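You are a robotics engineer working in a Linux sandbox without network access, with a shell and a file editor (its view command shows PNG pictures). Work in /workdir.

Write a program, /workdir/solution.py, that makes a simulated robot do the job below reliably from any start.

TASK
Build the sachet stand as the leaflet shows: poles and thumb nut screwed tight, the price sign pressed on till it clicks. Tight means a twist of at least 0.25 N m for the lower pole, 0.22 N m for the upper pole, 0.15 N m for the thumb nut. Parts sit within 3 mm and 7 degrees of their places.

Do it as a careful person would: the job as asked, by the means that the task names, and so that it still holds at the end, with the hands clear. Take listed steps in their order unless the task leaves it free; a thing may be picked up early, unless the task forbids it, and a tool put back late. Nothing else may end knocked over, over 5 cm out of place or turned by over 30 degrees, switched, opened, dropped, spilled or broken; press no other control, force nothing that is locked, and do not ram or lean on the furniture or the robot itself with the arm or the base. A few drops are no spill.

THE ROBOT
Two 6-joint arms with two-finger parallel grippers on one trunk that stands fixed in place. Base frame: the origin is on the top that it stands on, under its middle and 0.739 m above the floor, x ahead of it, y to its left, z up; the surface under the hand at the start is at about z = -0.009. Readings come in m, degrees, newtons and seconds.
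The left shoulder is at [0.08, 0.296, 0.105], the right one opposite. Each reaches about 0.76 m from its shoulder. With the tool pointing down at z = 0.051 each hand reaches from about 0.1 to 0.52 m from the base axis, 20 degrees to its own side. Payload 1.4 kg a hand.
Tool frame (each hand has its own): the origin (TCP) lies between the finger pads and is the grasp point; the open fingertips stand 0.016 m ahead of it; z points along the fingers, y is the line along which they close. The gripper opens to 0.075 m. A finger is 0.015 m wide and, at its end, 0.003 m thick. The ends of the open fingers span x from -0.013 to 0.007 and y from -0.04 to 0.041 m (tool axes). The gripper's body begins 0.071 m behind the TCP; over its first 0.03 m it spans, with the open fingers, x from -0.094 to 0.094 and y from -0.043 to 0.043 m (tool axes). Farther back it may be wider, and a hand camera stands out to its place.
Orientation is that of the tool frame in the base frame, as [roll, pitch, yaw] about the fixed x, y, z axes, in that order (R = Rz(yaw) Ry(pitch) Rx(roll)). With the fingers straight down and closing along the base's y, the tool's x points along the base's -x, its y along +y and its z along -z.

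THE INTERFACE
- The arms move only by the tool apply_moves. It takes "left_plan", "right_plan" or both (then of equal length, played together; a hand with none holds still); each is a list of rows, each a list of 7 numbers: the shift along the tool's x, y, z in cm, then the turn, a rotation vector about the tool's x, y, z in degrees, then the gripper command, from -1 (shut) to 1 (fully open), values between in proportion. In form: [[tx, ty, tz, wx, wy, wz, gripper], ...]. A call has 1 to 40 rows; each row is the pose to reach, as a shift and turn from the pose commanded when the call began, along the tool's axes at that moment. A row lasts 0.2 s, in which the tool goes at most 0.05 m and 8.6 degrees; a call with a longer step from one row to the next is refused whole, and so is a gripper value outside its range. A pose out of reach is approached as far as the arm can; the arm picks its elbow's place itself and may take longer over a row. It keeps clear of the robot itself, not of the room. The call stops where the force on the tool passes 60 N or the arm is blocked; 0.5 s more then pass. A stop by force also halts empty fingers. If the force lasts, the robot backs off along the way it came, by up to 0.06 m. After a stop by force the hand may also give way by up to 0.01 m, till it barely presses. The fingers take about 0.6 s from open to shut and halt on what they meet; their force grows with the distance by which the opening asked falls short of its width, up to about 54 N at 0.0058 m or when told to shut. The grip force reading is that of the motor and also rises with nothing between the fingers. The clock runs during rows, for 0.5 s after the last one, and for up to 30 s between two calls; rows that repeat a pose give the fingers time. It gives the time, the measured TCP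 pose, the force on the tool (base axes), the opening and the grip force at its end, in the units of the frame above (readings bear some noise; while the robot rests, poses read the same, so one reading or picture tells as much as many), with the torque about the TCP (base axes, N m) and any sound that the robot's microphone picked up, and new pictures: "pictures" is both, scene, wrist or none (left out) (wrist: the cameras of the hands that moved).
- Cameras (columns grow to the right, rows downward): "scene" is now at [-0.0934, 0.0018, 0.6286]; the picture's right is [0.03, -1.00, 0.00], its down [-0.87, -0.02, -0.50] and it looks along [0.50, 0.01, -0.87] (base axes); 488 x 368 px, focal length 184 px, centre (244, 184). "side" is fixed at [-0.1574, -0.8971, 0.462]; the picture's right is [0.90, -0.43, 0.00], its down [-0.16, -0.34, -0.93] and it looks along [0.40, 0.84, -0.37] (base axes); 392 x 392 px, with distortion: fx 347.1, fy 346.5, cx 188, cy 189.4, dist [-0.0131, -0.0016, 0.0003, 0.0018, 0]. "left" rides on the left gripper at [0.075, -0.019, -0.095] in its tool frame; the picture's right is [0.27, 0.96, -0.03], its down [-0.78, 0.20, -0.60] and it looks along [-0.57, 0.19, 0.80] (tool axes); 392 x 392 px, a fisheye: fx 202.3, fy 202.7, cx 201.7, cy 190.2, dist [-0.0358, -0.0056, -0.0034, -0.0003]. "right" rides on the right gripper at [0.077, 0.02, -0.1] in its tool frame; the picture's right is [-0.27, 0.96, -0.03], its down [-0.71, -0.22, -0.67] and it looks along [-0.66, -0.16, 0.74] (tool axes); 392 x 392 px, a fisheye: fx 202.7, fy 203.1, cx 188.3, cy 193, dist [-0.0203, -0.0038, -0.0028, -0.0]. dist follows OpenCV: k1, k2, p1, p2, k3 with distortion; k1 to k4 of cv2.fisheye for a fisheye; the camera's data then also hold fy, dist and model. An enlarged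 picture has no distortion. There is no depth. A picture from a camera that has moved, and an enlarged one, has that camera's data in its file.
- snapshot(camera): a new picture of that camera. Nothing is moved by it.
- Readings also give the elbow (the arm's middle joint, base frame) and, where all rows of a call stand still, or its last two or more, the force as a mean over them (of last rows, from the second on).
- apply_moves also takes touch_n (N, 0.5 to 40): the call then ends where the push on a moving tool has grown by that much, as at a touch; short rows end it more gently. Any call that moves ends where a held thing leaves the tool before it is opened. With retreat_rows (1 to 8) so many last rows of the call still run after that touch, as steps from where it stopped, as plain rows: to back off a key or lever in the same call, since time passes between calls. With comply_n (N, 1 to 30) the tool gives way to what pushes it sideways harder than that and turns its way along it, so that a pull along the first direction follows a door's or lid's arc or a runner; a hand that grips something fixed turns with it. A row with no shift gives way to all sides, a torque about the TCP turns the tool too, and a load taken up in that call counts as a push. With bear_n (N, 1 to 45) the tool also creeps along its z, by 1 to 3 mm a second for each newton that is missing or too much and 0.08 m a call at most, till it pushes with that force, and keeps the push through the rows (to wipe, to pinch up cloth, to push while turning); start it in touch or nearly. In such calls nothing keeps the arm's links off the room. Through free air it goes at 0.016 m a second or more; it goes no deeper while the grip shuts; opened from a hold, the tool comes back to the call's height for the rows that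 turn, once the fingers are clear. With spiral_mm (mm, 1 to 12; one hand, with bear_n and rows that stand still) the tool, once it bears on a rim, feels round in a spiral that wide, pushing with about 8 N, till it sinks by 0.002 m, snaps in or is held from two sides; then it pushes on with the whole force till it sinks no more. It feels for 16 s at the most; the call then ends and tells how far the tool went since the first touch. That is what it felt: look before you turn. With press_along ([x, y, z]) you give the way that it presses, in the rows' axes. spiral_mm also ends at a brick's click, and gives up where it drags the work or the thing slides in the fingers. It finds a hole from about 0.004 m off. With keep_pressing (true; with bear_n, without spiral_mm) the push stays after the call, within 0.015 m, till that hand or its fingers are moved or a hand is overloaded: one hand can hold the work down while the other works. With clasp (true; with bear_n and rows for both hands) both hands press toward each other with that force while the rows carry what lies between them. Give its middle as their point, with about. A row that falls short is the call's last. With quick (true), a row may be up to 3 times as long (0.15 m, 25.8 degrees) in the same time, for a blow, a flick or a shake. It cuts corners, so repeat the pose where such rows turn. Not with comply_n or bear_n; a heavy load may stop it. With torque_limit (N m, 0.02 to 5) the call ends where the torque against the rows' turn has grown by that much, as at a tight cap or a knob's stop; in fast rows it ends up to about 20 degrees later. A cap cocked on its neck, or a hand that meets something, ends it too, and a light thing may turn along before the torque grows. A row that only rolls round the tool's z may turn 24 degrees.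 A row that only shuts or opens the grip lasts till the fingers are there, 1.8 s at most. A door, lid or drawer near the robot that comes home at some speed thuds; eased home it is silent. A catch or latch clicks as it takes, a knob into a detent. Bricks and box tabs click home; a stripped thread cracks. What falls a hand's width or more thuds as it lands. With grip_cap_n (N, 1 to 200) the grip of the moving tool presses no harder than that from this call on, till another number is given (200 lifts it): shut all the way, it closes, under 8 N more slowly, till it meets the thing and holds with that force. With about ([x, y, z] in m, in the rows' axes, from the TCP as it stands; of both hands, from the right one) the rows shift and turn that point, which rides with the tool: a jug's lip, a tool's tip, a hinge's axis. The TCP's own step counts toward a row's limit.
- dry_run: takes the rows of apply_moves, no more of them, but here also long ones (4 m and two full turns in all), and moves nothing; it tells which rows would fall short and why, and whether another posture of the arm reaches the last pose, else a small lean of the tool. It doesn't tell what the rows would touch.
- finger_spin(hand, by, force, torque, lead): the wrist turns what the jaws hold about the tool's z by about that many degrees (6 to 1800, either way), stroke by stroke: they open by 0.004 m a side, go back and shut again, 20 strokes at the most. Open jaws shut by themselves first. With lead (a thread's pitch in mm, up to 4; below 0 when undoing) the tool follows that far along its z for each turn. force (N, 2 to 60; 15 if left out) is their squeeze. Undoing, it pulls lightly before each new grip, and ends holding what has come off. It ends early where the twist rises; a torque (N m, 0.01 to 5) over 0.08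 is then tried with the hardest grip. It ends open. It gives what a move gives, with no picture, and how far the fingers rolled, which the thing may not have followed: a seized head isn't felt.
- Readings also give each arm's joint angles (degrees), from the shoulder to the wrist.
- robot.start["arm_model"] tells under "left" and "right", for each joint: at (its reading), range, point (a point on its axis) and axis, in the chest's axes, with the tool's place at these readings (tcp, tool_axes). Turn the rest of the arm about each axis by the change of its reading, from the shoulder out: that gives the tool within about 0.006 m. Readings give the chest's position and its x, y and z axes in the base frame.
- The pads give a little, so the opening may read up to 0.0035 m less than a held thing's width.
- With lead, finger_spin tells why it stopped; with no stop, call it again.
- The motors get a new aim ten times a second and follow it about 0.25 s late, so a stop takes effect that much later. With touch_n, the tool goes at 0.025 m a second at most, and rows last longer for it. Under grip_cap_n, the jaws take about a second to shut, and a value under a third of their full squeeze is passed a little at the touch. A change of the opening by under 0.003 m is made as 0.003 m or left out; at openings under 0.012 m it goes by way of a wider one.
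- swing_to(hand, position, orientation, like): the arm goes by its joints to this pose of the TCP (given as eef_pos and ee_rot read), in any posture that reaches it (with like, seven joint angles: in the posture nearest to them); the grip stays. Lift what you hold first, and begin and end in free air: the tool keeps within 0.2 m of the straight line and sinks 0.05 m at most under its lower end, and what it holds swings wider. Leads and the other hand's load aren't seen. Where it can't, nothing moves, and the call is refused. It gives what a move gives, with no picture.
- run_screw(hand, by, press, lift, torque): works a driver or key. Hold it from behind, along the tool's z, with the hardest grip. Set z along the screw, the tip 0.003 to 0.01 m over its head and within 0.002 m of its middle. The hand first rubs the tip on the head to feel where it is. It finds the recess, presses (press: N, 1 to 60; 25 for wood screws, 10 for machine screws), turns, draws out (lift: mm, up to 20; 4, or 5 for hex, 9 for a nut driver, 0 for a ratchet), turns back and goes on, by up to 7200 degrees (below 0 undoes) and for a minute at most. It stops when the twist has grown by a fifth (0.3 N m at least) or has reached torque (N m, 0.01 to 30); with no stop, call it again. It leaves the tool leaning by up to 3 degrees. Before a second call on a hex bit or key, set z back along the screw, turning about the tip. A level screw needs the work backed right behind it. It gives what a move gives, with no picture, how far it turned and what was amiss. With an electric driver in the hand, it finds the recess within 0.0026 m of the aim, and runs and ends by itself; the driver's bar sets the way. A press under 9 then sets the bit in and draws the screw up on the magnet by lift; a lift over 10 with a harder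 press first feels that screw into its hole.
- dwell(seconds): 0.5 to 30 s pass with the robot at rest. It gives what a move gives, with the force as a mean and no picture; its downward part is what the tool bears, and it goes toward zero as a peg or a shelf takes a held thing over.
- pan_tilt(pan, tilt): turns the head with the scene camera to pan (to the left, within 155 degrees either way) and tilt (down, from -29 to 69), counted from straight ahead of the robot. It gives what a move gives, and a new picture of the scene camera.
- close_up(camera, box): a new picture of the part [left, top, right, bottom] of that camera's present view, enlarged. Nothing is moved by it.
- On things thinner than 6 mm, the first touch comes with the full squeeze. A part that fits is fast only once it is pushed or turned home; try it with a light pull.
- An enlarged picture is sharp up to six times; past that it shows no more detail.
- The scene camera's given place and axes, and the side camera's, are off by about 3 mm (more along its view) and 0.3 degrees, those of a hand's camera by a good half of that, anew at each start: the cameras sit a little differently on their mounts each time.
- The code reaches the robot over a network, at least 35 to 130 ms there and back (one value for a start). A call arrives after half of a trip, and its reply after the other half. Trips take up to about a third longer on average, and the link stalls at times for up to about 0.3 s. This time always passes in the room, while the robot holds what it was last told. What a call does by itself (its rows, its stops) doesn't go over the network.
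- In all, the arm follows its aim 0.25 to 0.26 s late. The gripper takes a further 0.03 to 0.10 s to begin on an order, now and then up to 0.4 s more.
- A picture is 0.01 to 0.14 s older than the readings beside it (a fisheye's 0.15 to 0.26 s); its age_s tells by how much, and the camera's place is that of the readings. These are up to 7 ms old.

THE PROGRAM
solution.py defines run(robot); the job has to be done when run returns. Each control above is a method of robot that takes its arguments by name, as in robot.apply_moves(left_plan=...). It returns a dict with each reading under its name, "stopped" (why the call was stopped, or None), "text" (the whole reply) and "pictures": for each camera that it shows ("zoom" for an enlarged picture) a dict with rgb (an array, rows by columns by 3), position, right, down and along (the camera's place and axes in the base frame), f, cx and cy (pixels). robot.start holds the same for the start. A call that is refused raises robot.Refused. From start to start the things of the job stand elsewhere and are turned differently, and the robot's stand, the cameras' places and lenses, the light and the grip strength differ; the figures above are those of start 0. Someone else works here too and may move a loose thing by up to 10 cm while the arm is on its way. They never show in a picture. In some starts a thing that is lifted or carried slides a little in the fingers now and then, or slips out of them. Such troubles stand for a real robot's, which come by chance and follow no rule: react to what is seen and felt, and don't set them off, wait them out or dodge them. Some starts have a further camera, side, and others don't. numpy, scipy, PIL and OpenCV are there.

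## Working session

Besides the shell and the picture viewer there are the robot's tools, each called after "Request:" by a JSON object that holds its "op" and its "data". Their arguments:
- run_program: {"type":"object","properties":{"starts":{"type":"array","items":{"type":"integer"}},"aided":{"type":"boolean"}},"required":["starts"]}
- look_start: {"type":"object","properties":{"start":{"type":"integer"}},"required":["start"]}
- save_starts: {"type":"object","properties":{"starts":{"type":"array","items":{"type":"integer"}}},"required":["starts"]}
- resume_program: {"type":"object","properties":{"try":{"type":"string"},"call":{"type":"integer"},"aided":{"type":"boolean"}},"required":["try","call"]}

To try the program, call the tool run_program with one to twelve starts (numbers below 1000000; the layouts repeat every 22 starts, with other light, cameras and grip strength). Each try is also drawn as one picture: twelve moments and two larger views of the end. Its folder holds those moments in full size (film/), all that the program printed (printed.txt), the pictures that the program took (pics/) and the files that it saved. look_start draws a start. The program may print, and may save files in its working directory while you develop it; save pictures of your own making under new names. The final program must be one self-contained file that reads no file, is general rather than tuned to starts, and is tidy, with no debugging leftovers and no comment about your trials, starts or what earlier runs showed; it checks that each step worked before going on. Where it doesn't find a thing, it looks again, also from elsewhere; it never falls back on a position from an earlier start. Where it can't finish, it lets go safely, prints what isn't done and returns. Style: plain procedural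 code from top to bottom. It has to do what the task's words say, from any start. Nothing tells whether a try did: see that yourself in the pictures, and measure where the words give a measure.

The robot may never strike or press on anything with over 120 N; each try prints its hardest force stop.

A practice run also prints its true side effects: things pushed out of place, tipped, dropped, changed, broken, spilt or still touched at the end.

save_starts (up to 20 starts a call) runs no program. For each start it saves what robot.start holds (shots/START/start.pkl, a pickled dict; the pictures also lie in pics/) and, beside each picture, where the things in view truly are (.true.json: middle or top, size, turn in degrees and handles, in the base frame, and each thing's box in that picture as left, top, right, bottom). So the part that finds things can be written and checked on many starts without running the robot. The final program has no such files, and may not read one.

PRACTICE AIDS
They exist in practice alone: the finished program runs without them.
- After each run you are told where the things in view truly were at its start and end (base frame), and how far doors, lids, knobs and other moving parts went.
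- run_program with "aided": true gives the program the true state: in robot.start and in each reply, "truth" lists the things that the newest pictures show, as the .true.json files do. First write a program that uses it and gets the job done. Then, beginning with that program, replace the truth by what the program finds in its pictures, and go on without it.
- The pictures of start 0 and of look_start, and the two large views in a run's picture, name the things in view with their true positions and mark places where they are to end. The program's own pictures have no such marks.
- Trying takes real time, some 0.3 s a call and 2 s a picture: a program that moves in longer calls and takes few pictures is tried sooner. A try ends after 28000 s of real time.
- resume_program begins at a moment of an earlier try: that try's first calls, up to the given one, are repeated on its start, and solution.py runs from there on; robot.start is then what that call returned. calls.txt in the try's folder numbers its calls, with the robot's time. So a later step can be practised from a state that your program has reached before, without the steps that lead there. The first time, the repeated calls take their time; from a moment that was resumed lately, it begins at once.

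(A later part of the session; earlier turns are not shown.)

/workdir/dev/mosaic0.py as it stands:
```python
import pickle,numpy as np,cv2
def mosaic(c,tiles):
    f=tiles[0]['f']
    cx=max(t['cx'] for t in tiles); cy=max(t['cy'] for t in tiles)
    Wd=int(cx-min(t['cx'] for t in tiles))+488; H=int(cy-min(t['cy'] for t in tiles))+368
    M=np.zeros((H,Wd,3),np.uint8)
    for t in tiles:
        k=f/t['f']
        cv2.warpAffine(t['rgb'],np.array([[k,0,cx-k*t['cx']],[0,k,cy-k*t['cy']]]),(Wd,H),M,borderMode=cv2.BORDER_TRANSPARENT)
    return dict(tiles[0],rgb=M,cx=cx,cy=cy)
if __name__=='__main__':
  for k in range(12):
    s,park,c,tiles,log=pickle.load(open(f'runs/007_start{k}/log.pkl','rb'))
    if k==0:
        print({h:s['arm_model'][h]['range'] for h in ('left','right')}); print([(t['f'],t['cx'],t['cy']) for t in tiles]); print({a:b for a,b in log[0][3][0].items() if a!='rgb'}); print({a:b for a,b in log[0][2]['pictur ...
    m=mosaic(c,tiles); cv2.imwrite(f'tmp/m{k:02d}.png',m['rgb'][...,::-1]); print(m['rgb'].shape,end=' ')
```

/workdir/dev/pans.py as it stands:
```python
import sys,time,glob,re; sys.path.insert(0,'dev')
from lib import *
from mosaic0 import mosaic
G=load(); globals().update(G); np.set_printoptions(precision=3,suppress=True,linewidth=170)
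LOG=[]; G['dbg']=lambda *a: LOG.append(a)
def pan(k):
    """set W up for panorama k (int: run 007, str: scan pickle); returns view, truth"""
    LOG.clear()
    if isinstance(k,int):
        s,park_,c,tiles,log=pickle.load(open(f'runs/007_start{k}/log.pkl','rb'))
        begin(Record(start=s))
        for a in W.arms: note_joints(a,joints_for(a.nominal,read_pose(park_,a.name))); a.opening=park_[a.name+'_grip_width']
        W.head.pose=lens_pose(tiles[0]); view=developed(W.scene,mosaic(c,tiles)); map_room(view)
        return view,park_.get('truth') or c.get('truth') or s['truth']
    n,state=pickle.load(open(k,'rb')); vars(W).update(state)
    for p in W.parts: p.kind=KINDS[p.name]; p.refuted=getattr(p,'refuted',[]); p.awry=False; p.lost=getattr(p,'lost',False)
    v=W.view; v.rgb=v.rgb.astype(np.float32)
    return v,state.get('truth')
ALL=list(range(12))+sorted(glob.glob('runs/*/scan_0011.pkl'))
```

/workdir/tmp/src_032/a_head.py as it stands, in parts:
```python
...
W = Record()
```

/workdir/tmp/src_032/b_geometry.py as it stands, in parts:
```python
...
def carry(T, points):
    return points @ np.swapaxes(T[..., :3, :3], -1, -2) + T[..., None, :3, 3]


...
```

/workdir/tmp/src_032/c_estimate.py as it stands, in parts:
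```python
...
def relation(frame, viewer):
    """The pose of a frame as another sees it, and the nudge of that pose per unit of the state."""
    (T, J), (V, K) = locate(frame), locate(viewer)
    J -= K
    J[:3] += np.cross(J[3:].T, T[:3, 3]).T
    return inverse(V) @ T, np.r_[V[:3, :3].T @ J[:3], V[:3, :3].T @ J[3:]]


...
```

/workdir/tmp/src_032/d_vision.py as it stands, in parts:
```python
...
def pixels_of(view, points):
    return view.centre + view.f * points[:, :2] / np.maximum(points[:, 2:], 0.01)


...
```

Request:
{"op": "run_program", "data": {"starts": [34,35,36,37,38,39,40,41,42,43,110,113]}}

```text
start 34: the program ran to its end; ended at 2242 s after 1157 calls; force stops 0; side effects: none; picture: runs/032_start34/film.png
truly, at the start (base frame, m): stand foot middle [0.206, -0.045, 0.014], turned -162.0 degrees; collar middle [0.396, -0.343, 0.001], turned -142.0 degrees; slotted hub middle [0.154, -0.222, 0.005], turned 143.0 degrees; hook arm middle [0.345, 0.362, 0.007], turned -125.0 degrees; hook arm middle [0.423, -0.07, 0.007], turned 110.0 degrees; hook arm middle [0.34, 0.094, 0.007], turned -86.0 degrees; hook arm middle [0.322, 0.232, 0.007], turned -116.0 degrees; hook arm middle [0.221, 0.196, 0.007], turned 76.0 degrees; hook arm middle [0.278, 0.144, 0.007], turned -48.0 degrees; hub cover middle [0.377, 0.021, -0.002], turned -42.0 degrees; lower pole middle [0.227, -0.279, 0.006], turned 104.0 degrees; upper pole middle [0.272, -0.187, 0.055], turned -86.0 degrees; thumb nut middle [0.431, -0.283, 0.0], turned 78.0 degrees; price sign middle [0.464, 0.184, 0.01], turned 87.0 degrees; rosette middle [0.33, -0.366, 0.003], turned -43.0 degrees; plug-in bulb middle [0.277, -0.351, 0.004], turned -76.0 degrees
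truly, at the end (base frame, m): stand foot middle [0.199, -0.053, 0.014], turned 155.0 degrees; collar middle [0.199, -0.053, 0.018], turned -129.0 degrees; slotted hub middle [0.199, -0.054, 0.175], turned -160.0 degrees; hook arm middle [0.245, -0.037, 0.18], turned 20.0 degrees; hook arm middle [0.236, -0.086, 0.18], turned -40.0 degrees; hook arm middle [0.208, -0.005, 0.18], turned 80.0 degrees; hook arm middle [0.161, -0.021, 0.18], turned 140.0 degrees; hook arm middle [0.189, -0.102, 0.18], turned -100.0 degrees; hook arm middle [0.152, -0.07, 0.18], turned -160.0 degrees; hub cover middle [0.199, -0.053, 0.189], turned -61.0 degrees; lower pole middle [0.199, -0.053, 0.065], turned 31.0 degrees; upper pole middle [0.199, -0.053, 0.155], turned 104.0 degrees; thumb nut middle [0.199, -0.053, 0.2], turned 88.0 degrees; price sign middle [0.199, -0.053, 0.222], turned 104.0 degrees; plug-in bulb middle [0.232, -0.354, 0.004], turned -100.0 degrees; plug-in bulb middle [0.277, -0.351, 0.004], turned -76.0 degrees
x cover 928; The sachet stand is built.
calls 1157 real s 3310

start 35: the program ran to its end; ended at 2247 s after 1087 calls; force stops 0; side effects: none; picture: runs/032_start35/film.png
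truly, at the start (base frame, m): stand foot middle [0.331, 0.016, 0.012], turned -103.0 degrees; collar middle [0.229, 0.26, -0.002], turned 0.0 degrees; slotted hub middle [0.211, 0.022, 0.002], turned -179.0 degrees; hook arm middle [0.435, 0.089, 0.004], turned -106.0 degrees; hook arm middle [0.346, 0.172, 0.004], turned -38.0 degrees; hook arm middle [0.196, -0.089, 0.004], turned 161.0 degrees; hook arm middle [0.353, 0.322, 0.004], turned 0.0 degrees; hook arm middle [0.373, 0.414, 0.004], turned 22.0 degrees; hook arm middle [0.426, 0.182, 0.004], turned 14.0 degrees; hub cover middle [0.367, -0.23, -0.005], turned -3.0 degrees; lower pole middle [0.276, -0.22, 0.004], turned -99.0 degrees; upper pole middle [0.343, -0.113, 0.054], turned -84.0 degrees; thumb nut middle [0.083, -0.102, -0.003], turned 150.0 degrees; price sign middle [0.111, 0.073, 0.008], turned 60.0 degrees; rosette middle [0.316, -0.353, 0.0], turned -44.0 degrees; rosette middle [0.438, -0.403, 0.0], turned -62.0 degrees
truly, at the end (base frame, m): stand foot middle [0.331, 0.017, 0.012], turned -108.0 degrees; collar middle [0.331, 0.018, 0.016], turned -77.0 degrees; slotted hub middle [0.331, 0.017, 0.181], turned 154.0 degrees; hook arm middle [0.375, 0.047, 0.187], turned 34.0 degrees; hook arm middle [0.288, -0.012, 0.187], turned -146.0 degrees; hook arm middle [0.379, -0.005, 0.187], turned -26.0 degrees; hook arm middle [0.284, 0.04, 0.187], turned 154.0 degrees; hook arm middle [0.328, 0.07, 0.187], turned 94.0 degrees; hook arm middle [0.335, -0.035, 0.187], turned -86.0 degrees; hub cover middle [0.331, 0.017, 0.197], turned -4.0 degrees; lower pole middle [0.331, 0.017, 0.065], turned -65.0 degrees; upper pole middle [0.331, 0.017, 0.16], turned 43.0 degrees; thumb nut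 middle [0.331, 0.017, 0.207], turned -5.0 degrees; price sign middle [0.331, 0.017, 0.23], turned 133.0 degrees; plug-in bulb middle [0.253, -0.36, 0.001], turned -83.0 degrees; rosette middle [0.316, -0.353, 0.0], turned -44.0 degrees
The sachet stand is built.
calls 1087 real s 3367

start 36: the program ran to its end; ended at 2033 s after 1109 calls; force stops 0; side effects: none; picture: runs/032_start36/film.png
truly, at the start (base frame, m): stand foot middle [0.349, 0.039, 0.016], turned -72.0 degrees; collar middle [0.218, -0.136, 0.001], turned 100.0 degrees; slotted hub middle [0.382, -0.2, 0.005], turned -5.0 degrees; hook arm middle [0.293, 0.195, 0.008], turned -119.0 degrees; hook arm middle [0.411, -0.091, 0.008], turned 62.0 degrees; hook arm middle [0.375, 0.408, 0.008], turned -139.0 degrees; hook arm middle [0.414, 0.26, 0.008], turned -13.0 degrees; hook arm middle [0.278, -0.185, 0.008], turned 174.0 degrees; hook arm middle [0.135, 0.225, 0.008], turned -113.0 degrees; hub cover middle [0.307, -0.109, -0.002], turned -52.0 degrees; lower pole middle [0.272, 0.389, 0.007], turned 46.0 degrees; upper pole middle [0.479, -0.113, 0.062], turned -86.0 degrees; thumb nut middle [0.168, 0.015, 0.0], turned -178.0 degrees; price sign middle [0.299, 0.277, 0.011], turned -92.0 degrees; rosette middle [0.387, -0.363, 0.002], turned -53.0 degrees; rosette middle [0.464, -0.362, 0.002], turned -76.0 degrees
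truly, at the end (base frame, m): stand foot middle [0.348, 0.039, 0.016], turned -75.0 degrees; collar middle [0.348, 0.039, 0.02], turned 109.0 degrees; slotted hub middle [0.349, 0.04, 0.199], turned -68.0 degrees; hook arm middle [0.405, 0.032, 0.205], turned -8.0 degrees; hook arm middle [0.37, -0.013, 0.205], turned -68.0 degrees; hook arm middle [0.293, 0.048, 0.205], turned 172.0 degrees; hook arm middle [0.328, 0.092, 0.205], turned 112.0 degrees; hook arm middle [0.313, -0.004, 0.205], turned -128.0 degrees; hook arm middle [0.384, 0.084, 0.205], turned 52.0 degrees; hub cover middle [0.348, 0.039, 0.215], turned -81.0 degrees; lower pole middle [0.348, 0.039, 0.073], turned 118.0 degrees; upper pole middle [0.348, 0.039, 0.176], turned -62.0 degrees; thumb nut middle [0.348, 0.039, 0.227], turned -99.0 degrees; price sign middle [0.348, 0.039, 0.252], turned -101.0 degrees; plug-in bulb middle [0.293, -0.328, 0.002], turned -88.0 degrees; plug-in bulb middle [0.25, -0.396, 0.002], turned -101.0 degrees
x upper pole 337; x nut 897; s nut 898 1; x sign 1047; s sign 1048 1; The sachet stand is built.
calls 1109 real s 2926

start 37: the program ran to its end; ended at 1918 s after 1073 calls; force stops 0; side effects: none; picture: runs/032_start37/film.png
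truly, at the start (base frame, m): stand foot middle [0.368, 0.06, 0.013], turned 90.0 degrees; collar middle [0.449, 0.222, -0.002], turned 154.0 degrees; slotted hub middle [0.337, 0.452, 0.003], turned -76.0 degrees; hook arm middle [0.459, 0.382, 0.005], turned 25.0 degrees; hook arm middle [0.074, 0.105, 0.005], turned -11.0 degrees; hook arm middle [0.483, 0.312, 0.005], turned 172.0 degrees; hook arm middle [0.177, 0.045, 0.005], turned -158.0 degrees; hook arm middle [0.381, 0.271, 0.005], turned 5.0 degrees; hook arm middle [0.293, 0.377, 0.005], turned -48.0 degrees; hub cover middle [0.472, -0.204, -0.005], turned -10.0 degrees; lower pole middle [0.476, 0.097, 0.004], turned 121.0 degrees; upper pole middle [0.364, -0.094, 0.057], turned -101.0 degrees; thumb nut middle [0.275, -0.044, -0.003], turned -56.0 degrees; price sign middle [0.108, -0.032, 0.008], turned 165.0 degrees; rosette middle [0.336, -0.254, 0.0], turned -139.0 degrees; rosette middle [0.334, -0.352, 0.0], turned -132.0 degrees
truly, at the end (base frame, m): stand foot middle [0.368, 0.06, 0.013], turned 87.0 degrees; collar middle [0.368, 0.061, 0.017], turned 119.0 degrees; slotted hub middle [0.367, 0.06, 0.191], turned 166.0 degrees; hook arm middle [0.329, 0.021, 0.197], turned -134.0 degrees; hook arm middle [0.406, 0.1, 0.197], turned 46.0 degrees; hook arm middle [0.314, 0.074, 0.197], turned 166.0 degrees; hook arm middle [0.382, 0.007, 0.197], turned -74.0 degrees; hook arm middle [0.352, 0.113, 0.197], turned 106.0 degrees; hook arm middle [0.421, 0.047, 0.197], turned -14.0 degrees; hub cover middle [0.368, 0.06, 0.207], turned 155.0 degrees; lower pole middle [0.368, 0.06, 0.068], turned -98.0 degrees; upper pole middle [0.368, 0.06, 0.168], turned 79.0 degrees; thumb nut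 middle [0.368, 0.06, 0.218], turned -98.0 degrees; price sign middle [0.368, 0.06, 0.242], turned -92.0 degrees; plug-in bulb middle [0.236, -0.369, 0.001], turned -80.0 degrees; rosette middle [0.334, -0.352, 0.0], turned -132.0 degrees
The sachet stand is built.
calls 1073 real s 2869

start 38: the program ran to its end; ended at 1915 s after 1075 calls; force stops 0; side effects: none; picture: runs/032_start38/film.png
truly, at the start (base frame, m): stand foot middle [0.399, 0.289, 0.021], turned -167.0 degrees; collar middle [0.269, -0.061, 0.006], turned 72.0 degrees; slotted hub middle [0.366, 0.026, 0.01], turned -92.0 degrees; hook arm middle [0.24, 0.198, 0.013], turned 80.0 degrees; hook arm middle [0.454, 0.615, 0.013], turned 90.0 degrees; hook arm middle [0.329, 0.463, 0.013], turned -89.0 degrees; hook arm middle [0.258, 0.435, 0.013], turned -176.0 degrees; hook arm middle [0.059, 0.547, 0.013], turned 26.0 degrees; hook arm middle [0.097, 0.16, 0.013], turned -107.0 degrees; hub cover middle [0.185, 0.097, 0.003], turned 3.0 degrees; lower pole middle [0.51, 0.525, 0.012], turned -172.0 degrees; upper pole middle [0.365, 0.11, 0.064], turned -107.0 degrees; thumb nut middle [0.309, 0.605, 0.005], turned 5.0 degrees; price sign middle [0.228, 0.308, 0.016], turned -133.0 degrees; rosette middle [0.472, -0.325, 0.007], turned -132.0 degrees; rosette middle [0.37, -0.2, 0.007], turned -97.0 degrees
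truly, at the end (base frame, m): stand foot middle [0.398, 0.289, 0.021], turned -172.0 degrees; collar middle [0.398, 0.288, 0.025], turned 114.0 degrees; slotted hub middle [0.398, 0.289, 0.195], turned -94.0 degrees; hook arm middle [0.443, 0.259, 0.201], turned -34.0 degrees; hook arm middle [0.447, 0.313, 0.201], turned 26.0 degrees; hook arm middle [0.35, 0.265, 0.201], turned -154.0 degrees; hook arm middle [0.354, 0.319, 0.201], turned 146.0 degrees; hook arm middle [0.395, 0.235, 0.201], turned -94.0 degrees; hook arm middle [0.402, 0.343, 0.201], turned 86.0 degrees; hub cover middle [0.398, 0.289, 0.211], turned 100.0 degrees; lower pole middle [0.398, 0.289, 0.075], turned -163.0 degrees; upper pole middle [0.398, 0.289, 0.173], turned -118.0 degrees; thumb nut middle [0.398, 0.289, 0.222], turned 174.0 degrees; price sign middle [0.398, 0.289, 0.245], turned 146.0 degrees; lantern frame middle [0.328, -0.416, 0.026], turned -81.0 degrees; rosette middle [0.37, -0.2, 0.007], turned -97.0 degrees
s hook 62 1; s hub 438 1; s nut 495 1; The sachet stand is built.
calls 1074 real s 2789

start 39: the program ran to its end; ended at 1772 s after 977 calls; force stops 0; side effects: none; picture: runs/032_start39/film.png
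truly, at the start (base frame, m): stand foot middle [0.385, 0.028, 0.012], turned -60.0 degrees; collar middle [0.374, -0.171, -0.002], turned 120.0 degrees; slotted hub middle [0.277, -0.132, 0.002], turned 3.0 degrees; hook arm middle [0.258, 0.187, 0.004], turned 106.0 degrees; hook arm middle [0.465, 0.221, 0.004], turned 133.0 degrees; hook arm middle [0.215, -0.014, 0.004], turned -145.0 degrees; hook arm middle [0.373, 0.186, 0.004], turned 41.0 degrees; hook arm middle [0.403, 0.441, 0.004], turned 144.0 degrees; hook arm middle [0.221, 0.107, 0.004], turned 17.0 degrees; hub cover middle [0.396, 0.32, -0.005], turned 111.0 degrees; lower pole middle [0.317, 0.275, 0.003], turned 139.0 degrees; upper pole middle [0.382, -0.095, 0.053], turned -116.0 degrees; thumb nut middle [0.126, -0.143, -0.003], turned -54.0 degrees; price sign middle [0.168, 0.304, 0.007], turned -114.0 degrees; rosette middle [0.333, -0.27, -0.001], turned -100.0 degrees; rosette middle [0.462, -0.34, -0.001], turned -46.0 degrees
truly, at the end (base frame, m): stand foot middle [0.393, 0.032, 0.012], turned -104.0 degrees; collar middle [0.393, 0.033, 0.015], turned 37.0 degrees; slotted hub middle [0.393, 0.032, 0.176], turned -98.0 degrees; hook arm middle [0.345, 0.013, 0.181], turned -158.0 degrees; hook arm middle [0.4, 0.082, 0.181], turned 82.0 degrees; hook arm middle [0.353, 0.064, 0.181], turned 142.0 degrees; hook arm middle [0.433, 0.0, 0.181], turned -38.0 degrees; hook arm middle [0.385, -0.018, 0.181], turned -98.0 degrees; hook arm middle [0.44, 0.051, 0.181], turned 22.0 degrees; hub cover middle [0.393, 0.032, 0.191], turned 46.0 degrees; lower pole middle [0.393, 0.032, 0.063], turned -178.0 degrees; upper pole middle [0.393, 0.032, 0.155], turned -117.0 degrees;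 thumb nut middle [0.393, 0.032, 0.201], turned -51.0 degrees; price sign middle [0.393, 0.032, 0.224], turned -139.0 degrees; rosette middle [0.303, -0.37, -0.001], turned -112.0 degrees; plug-in bulb middle [0.243, -0.395, 0.0], turned -148.0 degrees
s sign 919 1; The sachet stand is built.
calls 977 real s 2772

start 40: the program ran to its end; ended at 1953 s after 1055 calls; force stops 0; side effects: none; picture: runs/032_start40/film.png
truly, at the start (base frame, m): stand foot middle [0.375, 0.057, 0.016], turned -8.0 degrees; collar middle [0.207, 0.075, 0.003], turned -175.0 degrees; slotted hub middle [0.244, -0.06, 0.007], turned 102.0 degrees; hook arm middle [0.379, 0.368, 0.009], turned 40.0 degrees; hook arm middle [0.236, 0.154, 0.009], turned 97.0 degrees; hook arm middle [0.318, -0.046, 0.009], turned 104.0 degrees; hook arm middle [0.221, 0.238, 0.009], turned -83.0 degrees; hook arm middle [0.171, 0.369, 0.009], turned 14.0 degrees; hook arm middle [0.359, 0.439, 0.009], turned -132.0 degrees; hub cover middle [0.506, -0.171, 0.0], turned -92.0 degrees; lower pole middle [0.326, 0.253, 0.008], turned -169.0 degrees; upper pole middle [0.372, -0.063, 0.055], turned -105.0 degrees; thumb nut middle [0.474, -0.056, 0.002], turned 9.0 degrees; price sign middle [0.31, 0.352, 0.012], turned 95.0 degrees; plug-in bulb middle [0.356, -0.29, 0.006], turned -39.0 degrees; rosette middle [0.429, -0.247, 0.005], turned -90.0 degrees
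truly, at the end (base frame, m): stand foot middle [0.363, 0.069, 0.016], turned 25.0 degrees; collar middle [0.363, 0.07, 0.02], turned -145.0 degrees; slotted hub middle [0.363, 0.069, 0.173], turned 40.0 degrees; hook arm middle [0.317, 0.085, 0.178], turned 160.0 degrees; hook arm middle [0.372, 0.021, 0.178], turned -80.0 degrees; hook arm middle [0.409, 0.052, 0.178], turned -20.0 degrees; hook arm middle [0.326, 0.037, 0.178], turned -140.0 degrees; hook arm middle [0.4, 0.101, 0.178], turned 40.0 degrees; hook arm middle [0.354, 0.117, 0.178], turned 100.0 degrees; hub cover middle [0.363, 0.069, 0.187], turned 7.0 degrees; lower pole middle [0.363, 0.069, 0.065], turned -40.0 degrees; upper pole middle [0.363, 0.069, 0.153], turned -141.0 degrees; thumb nut middle [0.363, 0.069, 0.197], turned 72.0 degrees; price sign middle [0.363, 0.069, 0.219], turned 54.0 degrees; plug-in bulb middle [0.264, -0.273, 0.006], turned -61.0 degrees; plug-in bulb middle [0.26, -0.426, 0.006], turned -26.0 degrees
s hook 59 1; s cover 832 1; The sachet stand is built.
calls 1055 real s 2799

start 41: the program ran to its end; ended at 1867 s after 1028 calls; force stops 0; side effects: none; picture: runs/032_start41/film.png
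truly, at the start (base frame, m): stand foot middle [0.36, 0.056, 0.012], turned -115.0 degrees; collar middle [0.087, -0.09, -0.002], turned 2.0 degrees; slotted hub middle [0.136, 0.066, 0.002], turned 100.0 degrees; hook arm middle [0.173, 0.187, 0.004], turned 15.0 degrees; hook arm middle [0.141, 0.341, 0.004], turned -95.0 degrees; hook arm middle [0.384, 0.461, 0.004], turned 111.0 degrees; hook arm middle [0.238, 0.269, 0.004], turned -14.0 degrees; hook arm middle [0.333, -0.197, 0.004], turned 100.0 degrees; hook arm middle [0.49, 0.262, 0.004], turned 92.0 degrees; hub cover middle [0.214, -0.21, -0.005], turned -16.0 degrees; lower pole middle [0.45, 0.297, 0.003], turned 99.0 degrees; upper pole middle [0.396, -0.094, 0.053], turned -63.0 degrees; thumb nut middle [0.447, 0.136, -0.003], turned -111.0 degrees; price sign middle [0.402, 0.288, 0.007], turned 102.0 degrees; rosette middle [0.361, -0.294, -0.001], turned -99.0 degrees; rosette middle [0.423, -0.253, -0.001], turned -91.0 degrees
truly, at the end (base frame, m): stand foot middle [0.359, 0.056, 0.012], turned -120.0 degrees; collar middle [0.359, 0.056, 0.016], turned -35.0 degrees; slotted hub middle [0.359, 0.056, 0.178], turned 155.0 degrees; hook arm middle [0.363, 0.004, 0.183], turned -85.0 degrees; hook arm middle [0.354, 0.107, 0.183], turned 95.0 degrees; hook arm middle [0.405, 0.034, 0.183], turned -25.0 degrees; hook arm middle [0.312, 0.077, 0.183], turned 155.0 degrees; hook arm middle [0.317, 0.026, 0.183], turned -145.0 degrees; hook arm middle [0.401, 0.085, 0.183], turned 35.0 degrees; hub cover middle [0.359, 0.056, 0.193], turned 20.0 degrees; lower pole middle [0.359, 0.056, 0.064], turned -58.0 degrees; upper pole middle [0.359, 0.056, 0.157], turned 125.0 degrees; thumb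 nut middle [0.359, 0.056, 0.203], turned -67.0 degrees; price sign middle [0.359, 0.056, 0.226], turned 62.0 degrees; plug-in bulb middle [0.288, -0.341, 0.0], turned -148.0 degrees; rosette middle [0.291, -0.396, -0.001], turned -97.0 degrees
s hook 57 1; s hook 748 1; The sachet stand is built.
calls 1028 real s 2700

start 42: the program ran to its end; ended at 1956 s after 1052 calls; force stops 0; side effects: none; picture: runs/032_start42/film.png
truly, at the start (base frame, m): stand foot middle [0.338, -0.052, 0.014], turned -104.0 degrees; collar middle [0.167, 0.005, -0.001], turned 117.0 degrees; slotted hub middle [0.197, -0.324, 0.003], turned -156.0 degrees; hook arm middle [0.392, 0.113, 0.006], turned 170.0 degrees; hook arm middle [0.264, 0.245, 0.006], turned -9.0 degrees; hook arm middle [0.379, 0.058, 0.006], turned -177.0 degrees; hook arm middle [0.365, 0.216, 0.006], turned -59.0 degrees; hook arm middle [0.068, 0.161, 0.006], turned 162.0 degrees; hook arm middle [0.165, 0.099, 0.006], turned -19.0 degrees; hub cover middle [0.34, -0.25, -0.004], turned -173.0 degrees; lower pole middle [0.25, -0.194, 0.005], turned -146.0 degrees; upper pole middle [0.355, -0.169, 0.058], turned -112.0 degrees; thumb nut middle [0.09, -0.131, -0.002], turned 80.0 degrees; price sign middle [0.395, 0.351, 0.009], turned -148.0 degrees; rosette middle [0.381, -0.457, 0.001], turned -144.0 degrees; rosette middle [0.292, -0.42, 0.001], turned -146.0 degrees
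truly, at the end (base frame, m): stand foot middle [0.338, -0.053, 0.014], turned -108.0 degrees; collar middle [0.338, -0.052, 0.018], turned 46.0 degrees; slotted hub middle [0.338, -0.052, 0.192], turned -112.0 degrees; hook arm middle [0.371, -0.096, 0.198], turned -52.0 degrees; hook arm middle [0.317, -0.103, 0.198], turned -112.0 degrees; hook arm middle [0.304, -0.009, 0.198], turned 128.0 degrees; hook arm middle [0.392, -0.045, 0.198], turned 8.0 degrees; hook arm middle [0.283, -0.06, 0.198], turned -172.0 degrees; hook arm middle [0.359, -0.001, 0.198], turned 68.0 degrees; hub cover middle [0.338, -0.053, 0.208], turned -138.0 degrees; lower pole middle [0.338, -0.053, 0.069], turned 172.0 degrees; upper pole middle [0.338, -0.053, 0.17], turned 166.0 degrees; thumb nut middle [0.338, -0.053, 0.219], turned -132.0 degrees; price sign middle [0.338, -0.053, 0.244], turned 124.0 degrees; rosette middle [0.292, -0.42, 0.001], turned -146.0 degrees; plug-in bulb middle [0.212, -0.438, 0.001], turned -77.0 degrees
s hook 737 1; The sachet stand is built.
calls 1052 real s 2757

start 43: the program ran to its end; ended at 1909 s after 1040 calls; force stops 0; side effects: none; picture: runs/032_start43/film.png
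truly, at the start (base frame, m): stand foot middle [0.354, 0.086, 0.012], turned -80.0 degrees; collar middle [0.189, 0.389, -0.001], turned 95.0 degrees; slotted hub middle [0.139, -0.215, 0.003], turned 14.0 degrees; hook arm middle [0.171, 0.189, 0.005], turned -152.0 degrees; hook arm middle [0.154, 0.293, 0.005], turned -105.0 degrees; hook arm middle [0.294, 0.21, 0.005], turned -62.0 degrees; hook arm middle [0.386, 0.237, 0.005], turned -69.0 degrees; hook arm middle [0.386, 0.353, 0.005], turned -168.0 degrees; hook arm middle [0.344, 0.448, 0.005], turned 177.0 degrees; hub cover middle [0.469, -0.132, -0.004], turned -117.0 degrees; lower pole middle [0.331, 0.299, 0.004], turned 2.0 degrees; upper pole middle [0.377, -0.137, 0.052], turned -45.0 degrees; thumb nut middle [0.226, -0.177, -0.002], turned -111.0 degrees; price sign middle [0.131, 0.044, 0.008], turned 159.0 degrees; plug-in bulb middle [0.379, -0.285, 0.001], turned -90.0 degrees; rosette middle [0.426, -0.309, 0.001], turned -60.0 degrees
truly, at the end (base frame, m): stand foot middle [0.352, 0.086, 0.012], turned -96.0 degrees; collar middle [0.352, 0.087, 0.016], turned -45.0 degrees; slotted hub middle [0.352, 0.087, 0.172], turned 40.0 degrees; hook arm middle [0.39, 0.118, 0.177], turned 40.0 degrees; hook arm middle [0.343, 0.135, 0.177], turned 100.0 degrees; hook arm middle [0.398, 0.069, 0.177], turned -20.0 degrees; hook arm middle [0.36, 0.038, 0.177], turned -80.0 degrees; hook arm middle [0.306, 0.104, 0.177], turned 160.0 degrees; hook arm middle [0.314, 0.055, 0.177], turned -140.0 degrees; hub cover middle [0.351, 0.086, 0.186], turned -133.0 degrees; lower pole middle [0.352, 0.086, 0.062], turned -33.0 degrees; upper pole middle [0.352, 0.086, 0.151], turned -138.0 degrees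; thumb nut middle [0.352, 0.086, 0.196], turned 133.0 degrees; price sign middle [0.352, 0.086, 0.218], turned -122.0 degrees; plug-in bulb middle [0.233, -0.317, 0.001], turned -61.0 degrees; plug-in bulb middle [0.36, -0.37, 0.001], turned -121.0 degrees
s collar 58 1; s lower pole 171 1; s hook 795 1; The sachet stand is built.
calls 1040 real s 2726

start 110: the program ran to its end; ended at 2019 s after 1108 calls; force stops 0; side effects: none; picture: runs/032_start110/film.png
truly, at the start (base frame, m): stand foot middle [0.367, -0.145, 0.012], turned 101.0 degrees; collar middle [0.339, 0.037, -0.002], turned -59.0 degrees; slotted hub middle [0.352, 0.192, 0.002], turned -12.0 degrees; hook arm middle [0.099, 0.002, 0.004], turned 108.0 degrees; hook arm middle [0.166, -0.24, 0.004], turned -36.0 degrees; hook arm middle [0.249, -0.004, 0.004], turned -110.0 degrees; hook arm middle [0.221, 0.103, 0.004], turned -138.0 degrees; hook arm middle [0.139, -0.024, 0.004], turned -87.0 degrees; hook arm middle [0.466, 0.037, 0.004], turned -115.0 degrees; hub cover middle [0.413, -0.403, -0.005], turned 106.0 degrees; lower pole middle [0.209, -0.133, 0.004], turned -123.0 degrees; upper pole middle [0.492, -0.244, 0.054], turned -118.0 degrees; thumb nut middle [0.262, -0.29, -0.003], turned 159.0 degrees; price sign middle [0.176, -0.353, 0.008], turned 105.0 degrees; rosette middle [0.347, -0.512, 0.0], turned -44.0 degrees; rosette middle [0.428, -0.551, 0.0], turned -125.0 degrees
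truly, at the end (base frame, m): stand foot middle [0.348, -0.151, 0.012], turned 18.0 degrees; collar middle [0.349, -0.151, 0.016], turned -168.0 degrees; slotted hub middle [0.348, -0.15, 0.181], turned -131.0 degrees; hook arm middle [0.331, -0.101, 0.186], turned 109.0 degrees; hook arm middle [0.4, -0.16, 0.186], turned -11.0 degrees; hook arm middle [0.315, -0.19, 0.186], turned -131.0 degrees; hook arm middle [0.365, -0.2, 0.186], turned -70.0 degrees; hook arm middle [0.297, -0.141, 0.186], turned 169.0 degrees; hook arm middle [0.382, -0.111, 0.186], turned 49.0 degrees; hub cover middle [0.349, -0.151, 0.196], turned 158.0 degrees; lower pole middle [0.348, -0.151, 0.065], turned -115.0 degrees; upper pole middle [0.348, -0.151, 0.159], turned -8.0 degrees; thumb nut middle [0.348, -0.151, 0.206], turned -170.0 degrees; price sign middle [0.348, -0.151, 0.229], turned 179.0 degrees; plug-in bulb middle [0.213, -0.498, 0.001], turned -106.0 degrees; plug-in bulb middle [0.164, -0.479, 0.001], turned -46.0 degrees
s sign 58 1; s lower pole 142 1; The sachet stand is built.
calls 1108 real s 2935

start 113: the program ran to its end; ended at 2189 s after 1362 calls; force stops 0; side effects: none; picture: runs/032_start113/film.png
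truly, at the start (base frame, m): stand foot middle [0.332, 0.036, 0.019], turned -105.0 degrees; collar middle [0.309, -0.144, 0.006], turned 61.0 degrees; slotted hub middle [0.454, 0.003, 0.01], turned -74.0 degrees; hook arm middle [0.481, 0.215, 0.012], turned -41.0 degrees; hook arm middle [0.119, 0.01, 0.012], turned -37.0 degrees; hook arm middle [0.475, 0.152, 0.012], turned -171.0 degrees; hook arm middle [0.509, 0.384, 0.012], turned -112.0 degrees; hook arm middle [0.269, -0.272, 0.012], turned 78.0 degrees; hook arm middle [0.127, 0.279, 0.012], turned 76.0 degrees; hub cover middle [0.18, -0.091, 0.003], turned 179.0 degrees; lower pole middle [0.328, 0.356, 0.011], turned -124.0 degrees; upper pole middle [0.396, -0.136, 0.061], turned -145.0 degrees; thumb nut middle [0.175, 0.056, 0.005], turned -174.0 degrees; price sign middle [0.256, 0.152, 0.015], turned 84.0 degrees; rosette middle [0.405, -0.412, 0.007], turned -71.0 degrees; rosette middle [0.304, -0.375, 0.007], turned -83.0 degrees
truly, at the end (base frame, m): stand foot middle [0.332, 0.036, 0.019], turned -106.0 degrees; collar middle [0.333, 0.036, 0.023], turned 59.0 degrees; slotted hub middle [0.332, 0.036, 0.188], turned -134.0 degrees; hook arm middle [0.346, -0.014, 0.193], turned -74.0 degrees; hook arm middle [0.281, 0.048, 0.193], turned 166.0 degrees; hook arm middle [0.296, -0.002, 0.193], turned -134.0 degrees; hook arm middle [0.368, 0.073, 0.193], turned 46.0 degrees; hook arm middle [0.382, 0.023, 0.193], turned -14.0 degrees; hook arm middle [0.101, 0.26, 0.012], turned 92.0 degrees; hub cover middle [0.18, -0.091, 0.003], turned 179.0 degrees; lower pole middle [0.332, 0.036, 0.072], turned 32.0 degrees; upper pole middle [0.332, 0.036, 0.167], turned 94.0 degrees; thumb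 nut middle [0.175, 0.056, 0.005], turned -174.0 degrees; price sign middle [0.256, 0.152, 0.015], turned 84.0 degrees; plug-in bulb middle [0.232, -0.369, 0.007], turned -128.0 degrees; rosette middle [0.304, -0.375, 0.007], turned -83.0 degrees
s hook 56 1; s hook 788 0; x 6 884; s hook 884 0; x 6 979; s hook 979 0; x 6 1075; s hook 1075 0; x 6 1169; s hook 1169 0; x 6 1264; s hook 1264 0; x 6 1360; Not done: hook 6
Not done: cover
Not done: nut
Not done: sign
calls 1362 real s 2845
```

```bash
cd /workdir && ./dv 032_start113 775 790 'PLAN|DRY|apply|fit left|SEARCH|TRUTH' 170; for s in 34 39 40 110; do echo == $s; ./dv 032_start$s 0 9999 'TIGHT' 150; done
```

```text
[775] mv l 2} t 1591.6 [.2885,.0542,.1976] F [1.2,-.9,1.8] M [-.01,.04,.0] w .0121 .0
[776] mv l 2} t 1592.8 [.2886,.0542,.1976] F [.5,-.6,.3] M [.0,.04,.05] w .0254 .1
[777] mv l 7} t 1594.7 [.2668,.0594,.2313] F [.6,.6,-1.3] M [-.04,.01,-.04] w .0254 .1
[778] fit left upper pole sup .69 sh .39 sur 3 mm [.8 .4 0.] deg [-.2 1.3 .1]
[779] fit left hub sup .58 sh .57 sur 10 mm [-.8 -.1 .8] deg [.4 -.4 -1.8]
[780] fit left hook sup .76 sh .74 sur 7 mm [-.1 -.1 2.8] deg [-3. -.9 .4]
[780] PLAN hook none None 0
[780] PLAN hook none None 1
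[780] PLAN hook none None 2
[780] PLAN push hook 4.8 left [.05 .03] .02542137188997324 [-.37 -.05 -.93] [.11 .25 -0.]
[782] mv l 23} t 1610.4 [.1621,.3103,.0618] F [1.6,.3,.7] M [-.02,.05,.0] w .0254 .2
[783] fit left hook sup .75 sh 1.00 sur 5 mm [1. -1.8 -1.2] deg [.1 -.1 .3]
[784] mv l 10} t 1613.1 [.1439,.3073,.0259] F [.5,-.4,.6] M [.05,.01,.02] w .0254 .1
[785] mv l 2} t 1614.3 [.1447,.3074,.0252] F [.4,-.1,1.4] M [.02,.01,.03] w .0 42.5
[786] mv l 17} t 1618.3 [.1987,.3381,.0263] F [-1.5,-1.6,.1] M [.0,-.01,.02] w .0 42.4
[787] mv l 2} t 1619.5 [.1988,.3388,.0263] F [-2.0,-1.0,-.1] M [.0,-.03,.03] w .025 .0
[788] mv l 6} t 1621.3 [.216,.3401,.0636] F [-.8,-.9,-1.1] M [.02,-.06,-.01] w .025 .1
[789] SEARCH hook
[790] mv l 18} t 1625.5 [.3607,.2115,.33] F [-.6,.0,-2.1] M [-.02,-.05,.01] w .025 .0
== 34
[216] TIGHT [.33 .34 .45 .46 .49 .49 .51 .5 .56 .56 .53 .57 .54 .5] [1.4,.0,10.5]
[240] TIGHT [.33 .46 .38 .36 .26 .39 .38 .5 .52 .55 .59 .54 .55 .56] [2.9,-.4,10.8]
[263] TIGHT [.39 .43 .53 .57 .55 .58 .63 .64 .59 .64 .56 .63 .6 .56] [1.2,-1.5,11.6]
[286] TIGHT [.35 .47 .46 .37 .33 .37 .41 .5 .54 .57 .49 .45 .53 .51] [.7,.6,9.0]
[310] TIGHT [.41 .52 .5 .58 .52 .48 .49 .44 .4 .34 .33 .47 .5 .55] [-.5,-.7,10.3]
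[333] TIGHT [.3 .42 .49 .53 .57 .54 .58 .57 .54 .53 .46 .38 .31 .35] [1.0,-.5,12.2]
[452] TIGHT [.43 .54 .52 .51 .29 .26 .59 .7 .35 .62 .57 .49 .56 .63] [2.5,-.2,14.3]
[1084] TIGHT [.19 .19 .31 .3 .3 .27 .27 .46 .44 .59 .5 .6 .55 .62] [2.1,-1.2,13.4]
== 39
[218] TIGHT [.21 .51 .55 .59 .61 .64 .61 .67 .55 .65 .66 .58 .69 .64] [.5,-1.3,13.0]
[243] TIGHT [.3 .55 .54 .49 .59 .5 .62 .53 .59 .64 .56 .57 .67 .55] [-.2,-.7,11.1]
[268] TIGHT [.41 .58 .59 .64 .63 .59 .63 .65 .65 .64 .6 .66 .62 .63] [-2.0,.0,10.4]
[374] TIGHT [.32 .33 .38 .57 .56 .68 .47 .67 .7 .48 .71 .42 .89 .6] [-.8,-2.6,13.2]
[898] TIGHT [.72 .49 .68 .51 .62 .56 .56 .56 .85 .54 .5 .54 .82 .66] [-.5,-2.9,12.4]
== 40
[256] TIGHT [.31 .45 .48 .53 .58 .59 .65 .6 .6 .62 .62 .73 .59 .62] [-.6,-1.2,14.4]
[282] TIGHT [.28 .59 .5 .6 .52 .58 .57 .57 .6 .54 .58 .56 .61 .56] [-.6,-.2,12.9]
[307] TIGHT [.39 .59 .54 .61 .56 .64 .58 .64 .6 .66 .6 .58 .69 .57] [.9,-1.3,12.6]
[431] TIGHT [.36 .37 .47 .55 .65 .56 .61 .49 .71 .49 .68 .73 .48 .54] [-1.8,-2.6,13.7]
[998] TIGHT [.16 .61 .43 .61 .48 .75 .57 .52 .54 .76 .57 .46 .71 .57] [-.6,-1.4,14.0]
== 110
[280] TIGHT [.29 .55 .59 .61 .63 .66 .63 .56 .58 .66 .61 .67 .66 .66] [.2,-.5,12.9]
[304] TIGHT [.34 .65 .52 .6 .64 .64 .58 .67 .61 .64 .65 .61 .63 .66] [.0,-1.7,12.4]
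[327] TIGHT [.38 .65 .59 .63 .63 .6 .67 .61 .66 .6 .6 .63 .62 .66] [-.8,.1,12.4]
[451] TIGHT [.29 .23 .26 .55 .65 .62 .6 .59 .56 .69 .54 .68 .58 .67] [1.4,-1.0,14.0]
[1024] TIGHT [.22 .25 .24 .68 .55 .67 .53 .54 .64 .55 .61 .47 .63 .52] [1.6,-2.8,15.2]
```

```bash
cd /workdir && ./dv 032_start113 0 780 'PLAN push|PLAN hook none|CMP hook' 170;  ./dv 032_start113 789 900 'OPTION|MARK.*\[.1 ' 170 | head -12; R=runs/032_start113; ls $R/scan_08* | head -4; python - <<'E'
import sys; sys.path.insert(0,'dev')
from pans import *
import glob
ims=[cv2.imread(glob.glob('runs/032_start113/fit_0783_*')[0])]
for k in sorted(glob.glob('runs/032_start113/scan_0[78]*'))[:2]:
    view,T=pan(k); px=pixels_of(view,carry(relation(W.table,view.camera)[0],np.array([[.101,.26,.01]])))[0].astype(int)
    im=(view.rgb[px[1]-70:px[1]+70,px[0]-100:px[0]+100]*1.3).clip(0,255).astype(np.uint8)[...,::-1]; ims.append(im)
ims=[cv2.resize(i,None,fx=400/i.shape[0],fy=400/i.shape[0],interpolation=cv2.INTER_CUBIC)[:400] for i in ims]
cv2.imwrite('tmp/a.png',np.hstack(ims))
E
```

```text
[780] PLAN hook none None 0
[780] PLAN hook none None 1
[780] PLAN hook none None 2
[780] PLAN push hook 4.8 left [.05 .03] .02542137188997324 [-.37 -.05 -.93] [.11 .25 -0.]
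[809] OPTION hook .22 [.31 .07 .02] 7 [0. 0. 1.] True False
[842] OPTION hook .14 [.12 .06 .01] 1 [0. 0. 1.] True False
[842] OPTION hook .08 [.23 .03 .01] 147 [0. 0. 1.] True False
[842] OPTION hook .08 [.14 .1 .01] -40 [0. 0. 1.] True False
[842] OPTION hook .05 [.19 .07 .01] 134 [0. 0. 1.] True False
[842] OPTION hook .02 [.17 .07 .02] -41 [-.04 -1. 0.] True False
[842] OPTION hook .0 [.15 .12 .02] -49 [-.04 1. 0.] True False
[842] OPTION hook .0 [.18 .06 .02] 138 [-.04 1. 0.] True False
[842] OPTION hook -.01 [.19 .07 .02] 134 [-.04 -1. 0.] True False
[842] OPTION hook -.22 [.28 -.64 .01] 22 [-.04 1. 0.] False False
[842] OPTION hook -.26 [.29 -.66 .01] 22 [-.04 -1. 0.] False False
[884] OPTION hook .0 [.11 .29 0.] -104 [0. 0. 1.] False False
runs/032_start113/scan_0809.pkl
runs/032_start113/scan_0811.pkl
runs/032_start113/scan_0819.pkl
runs/032_start113/scan_0821.pkl
```

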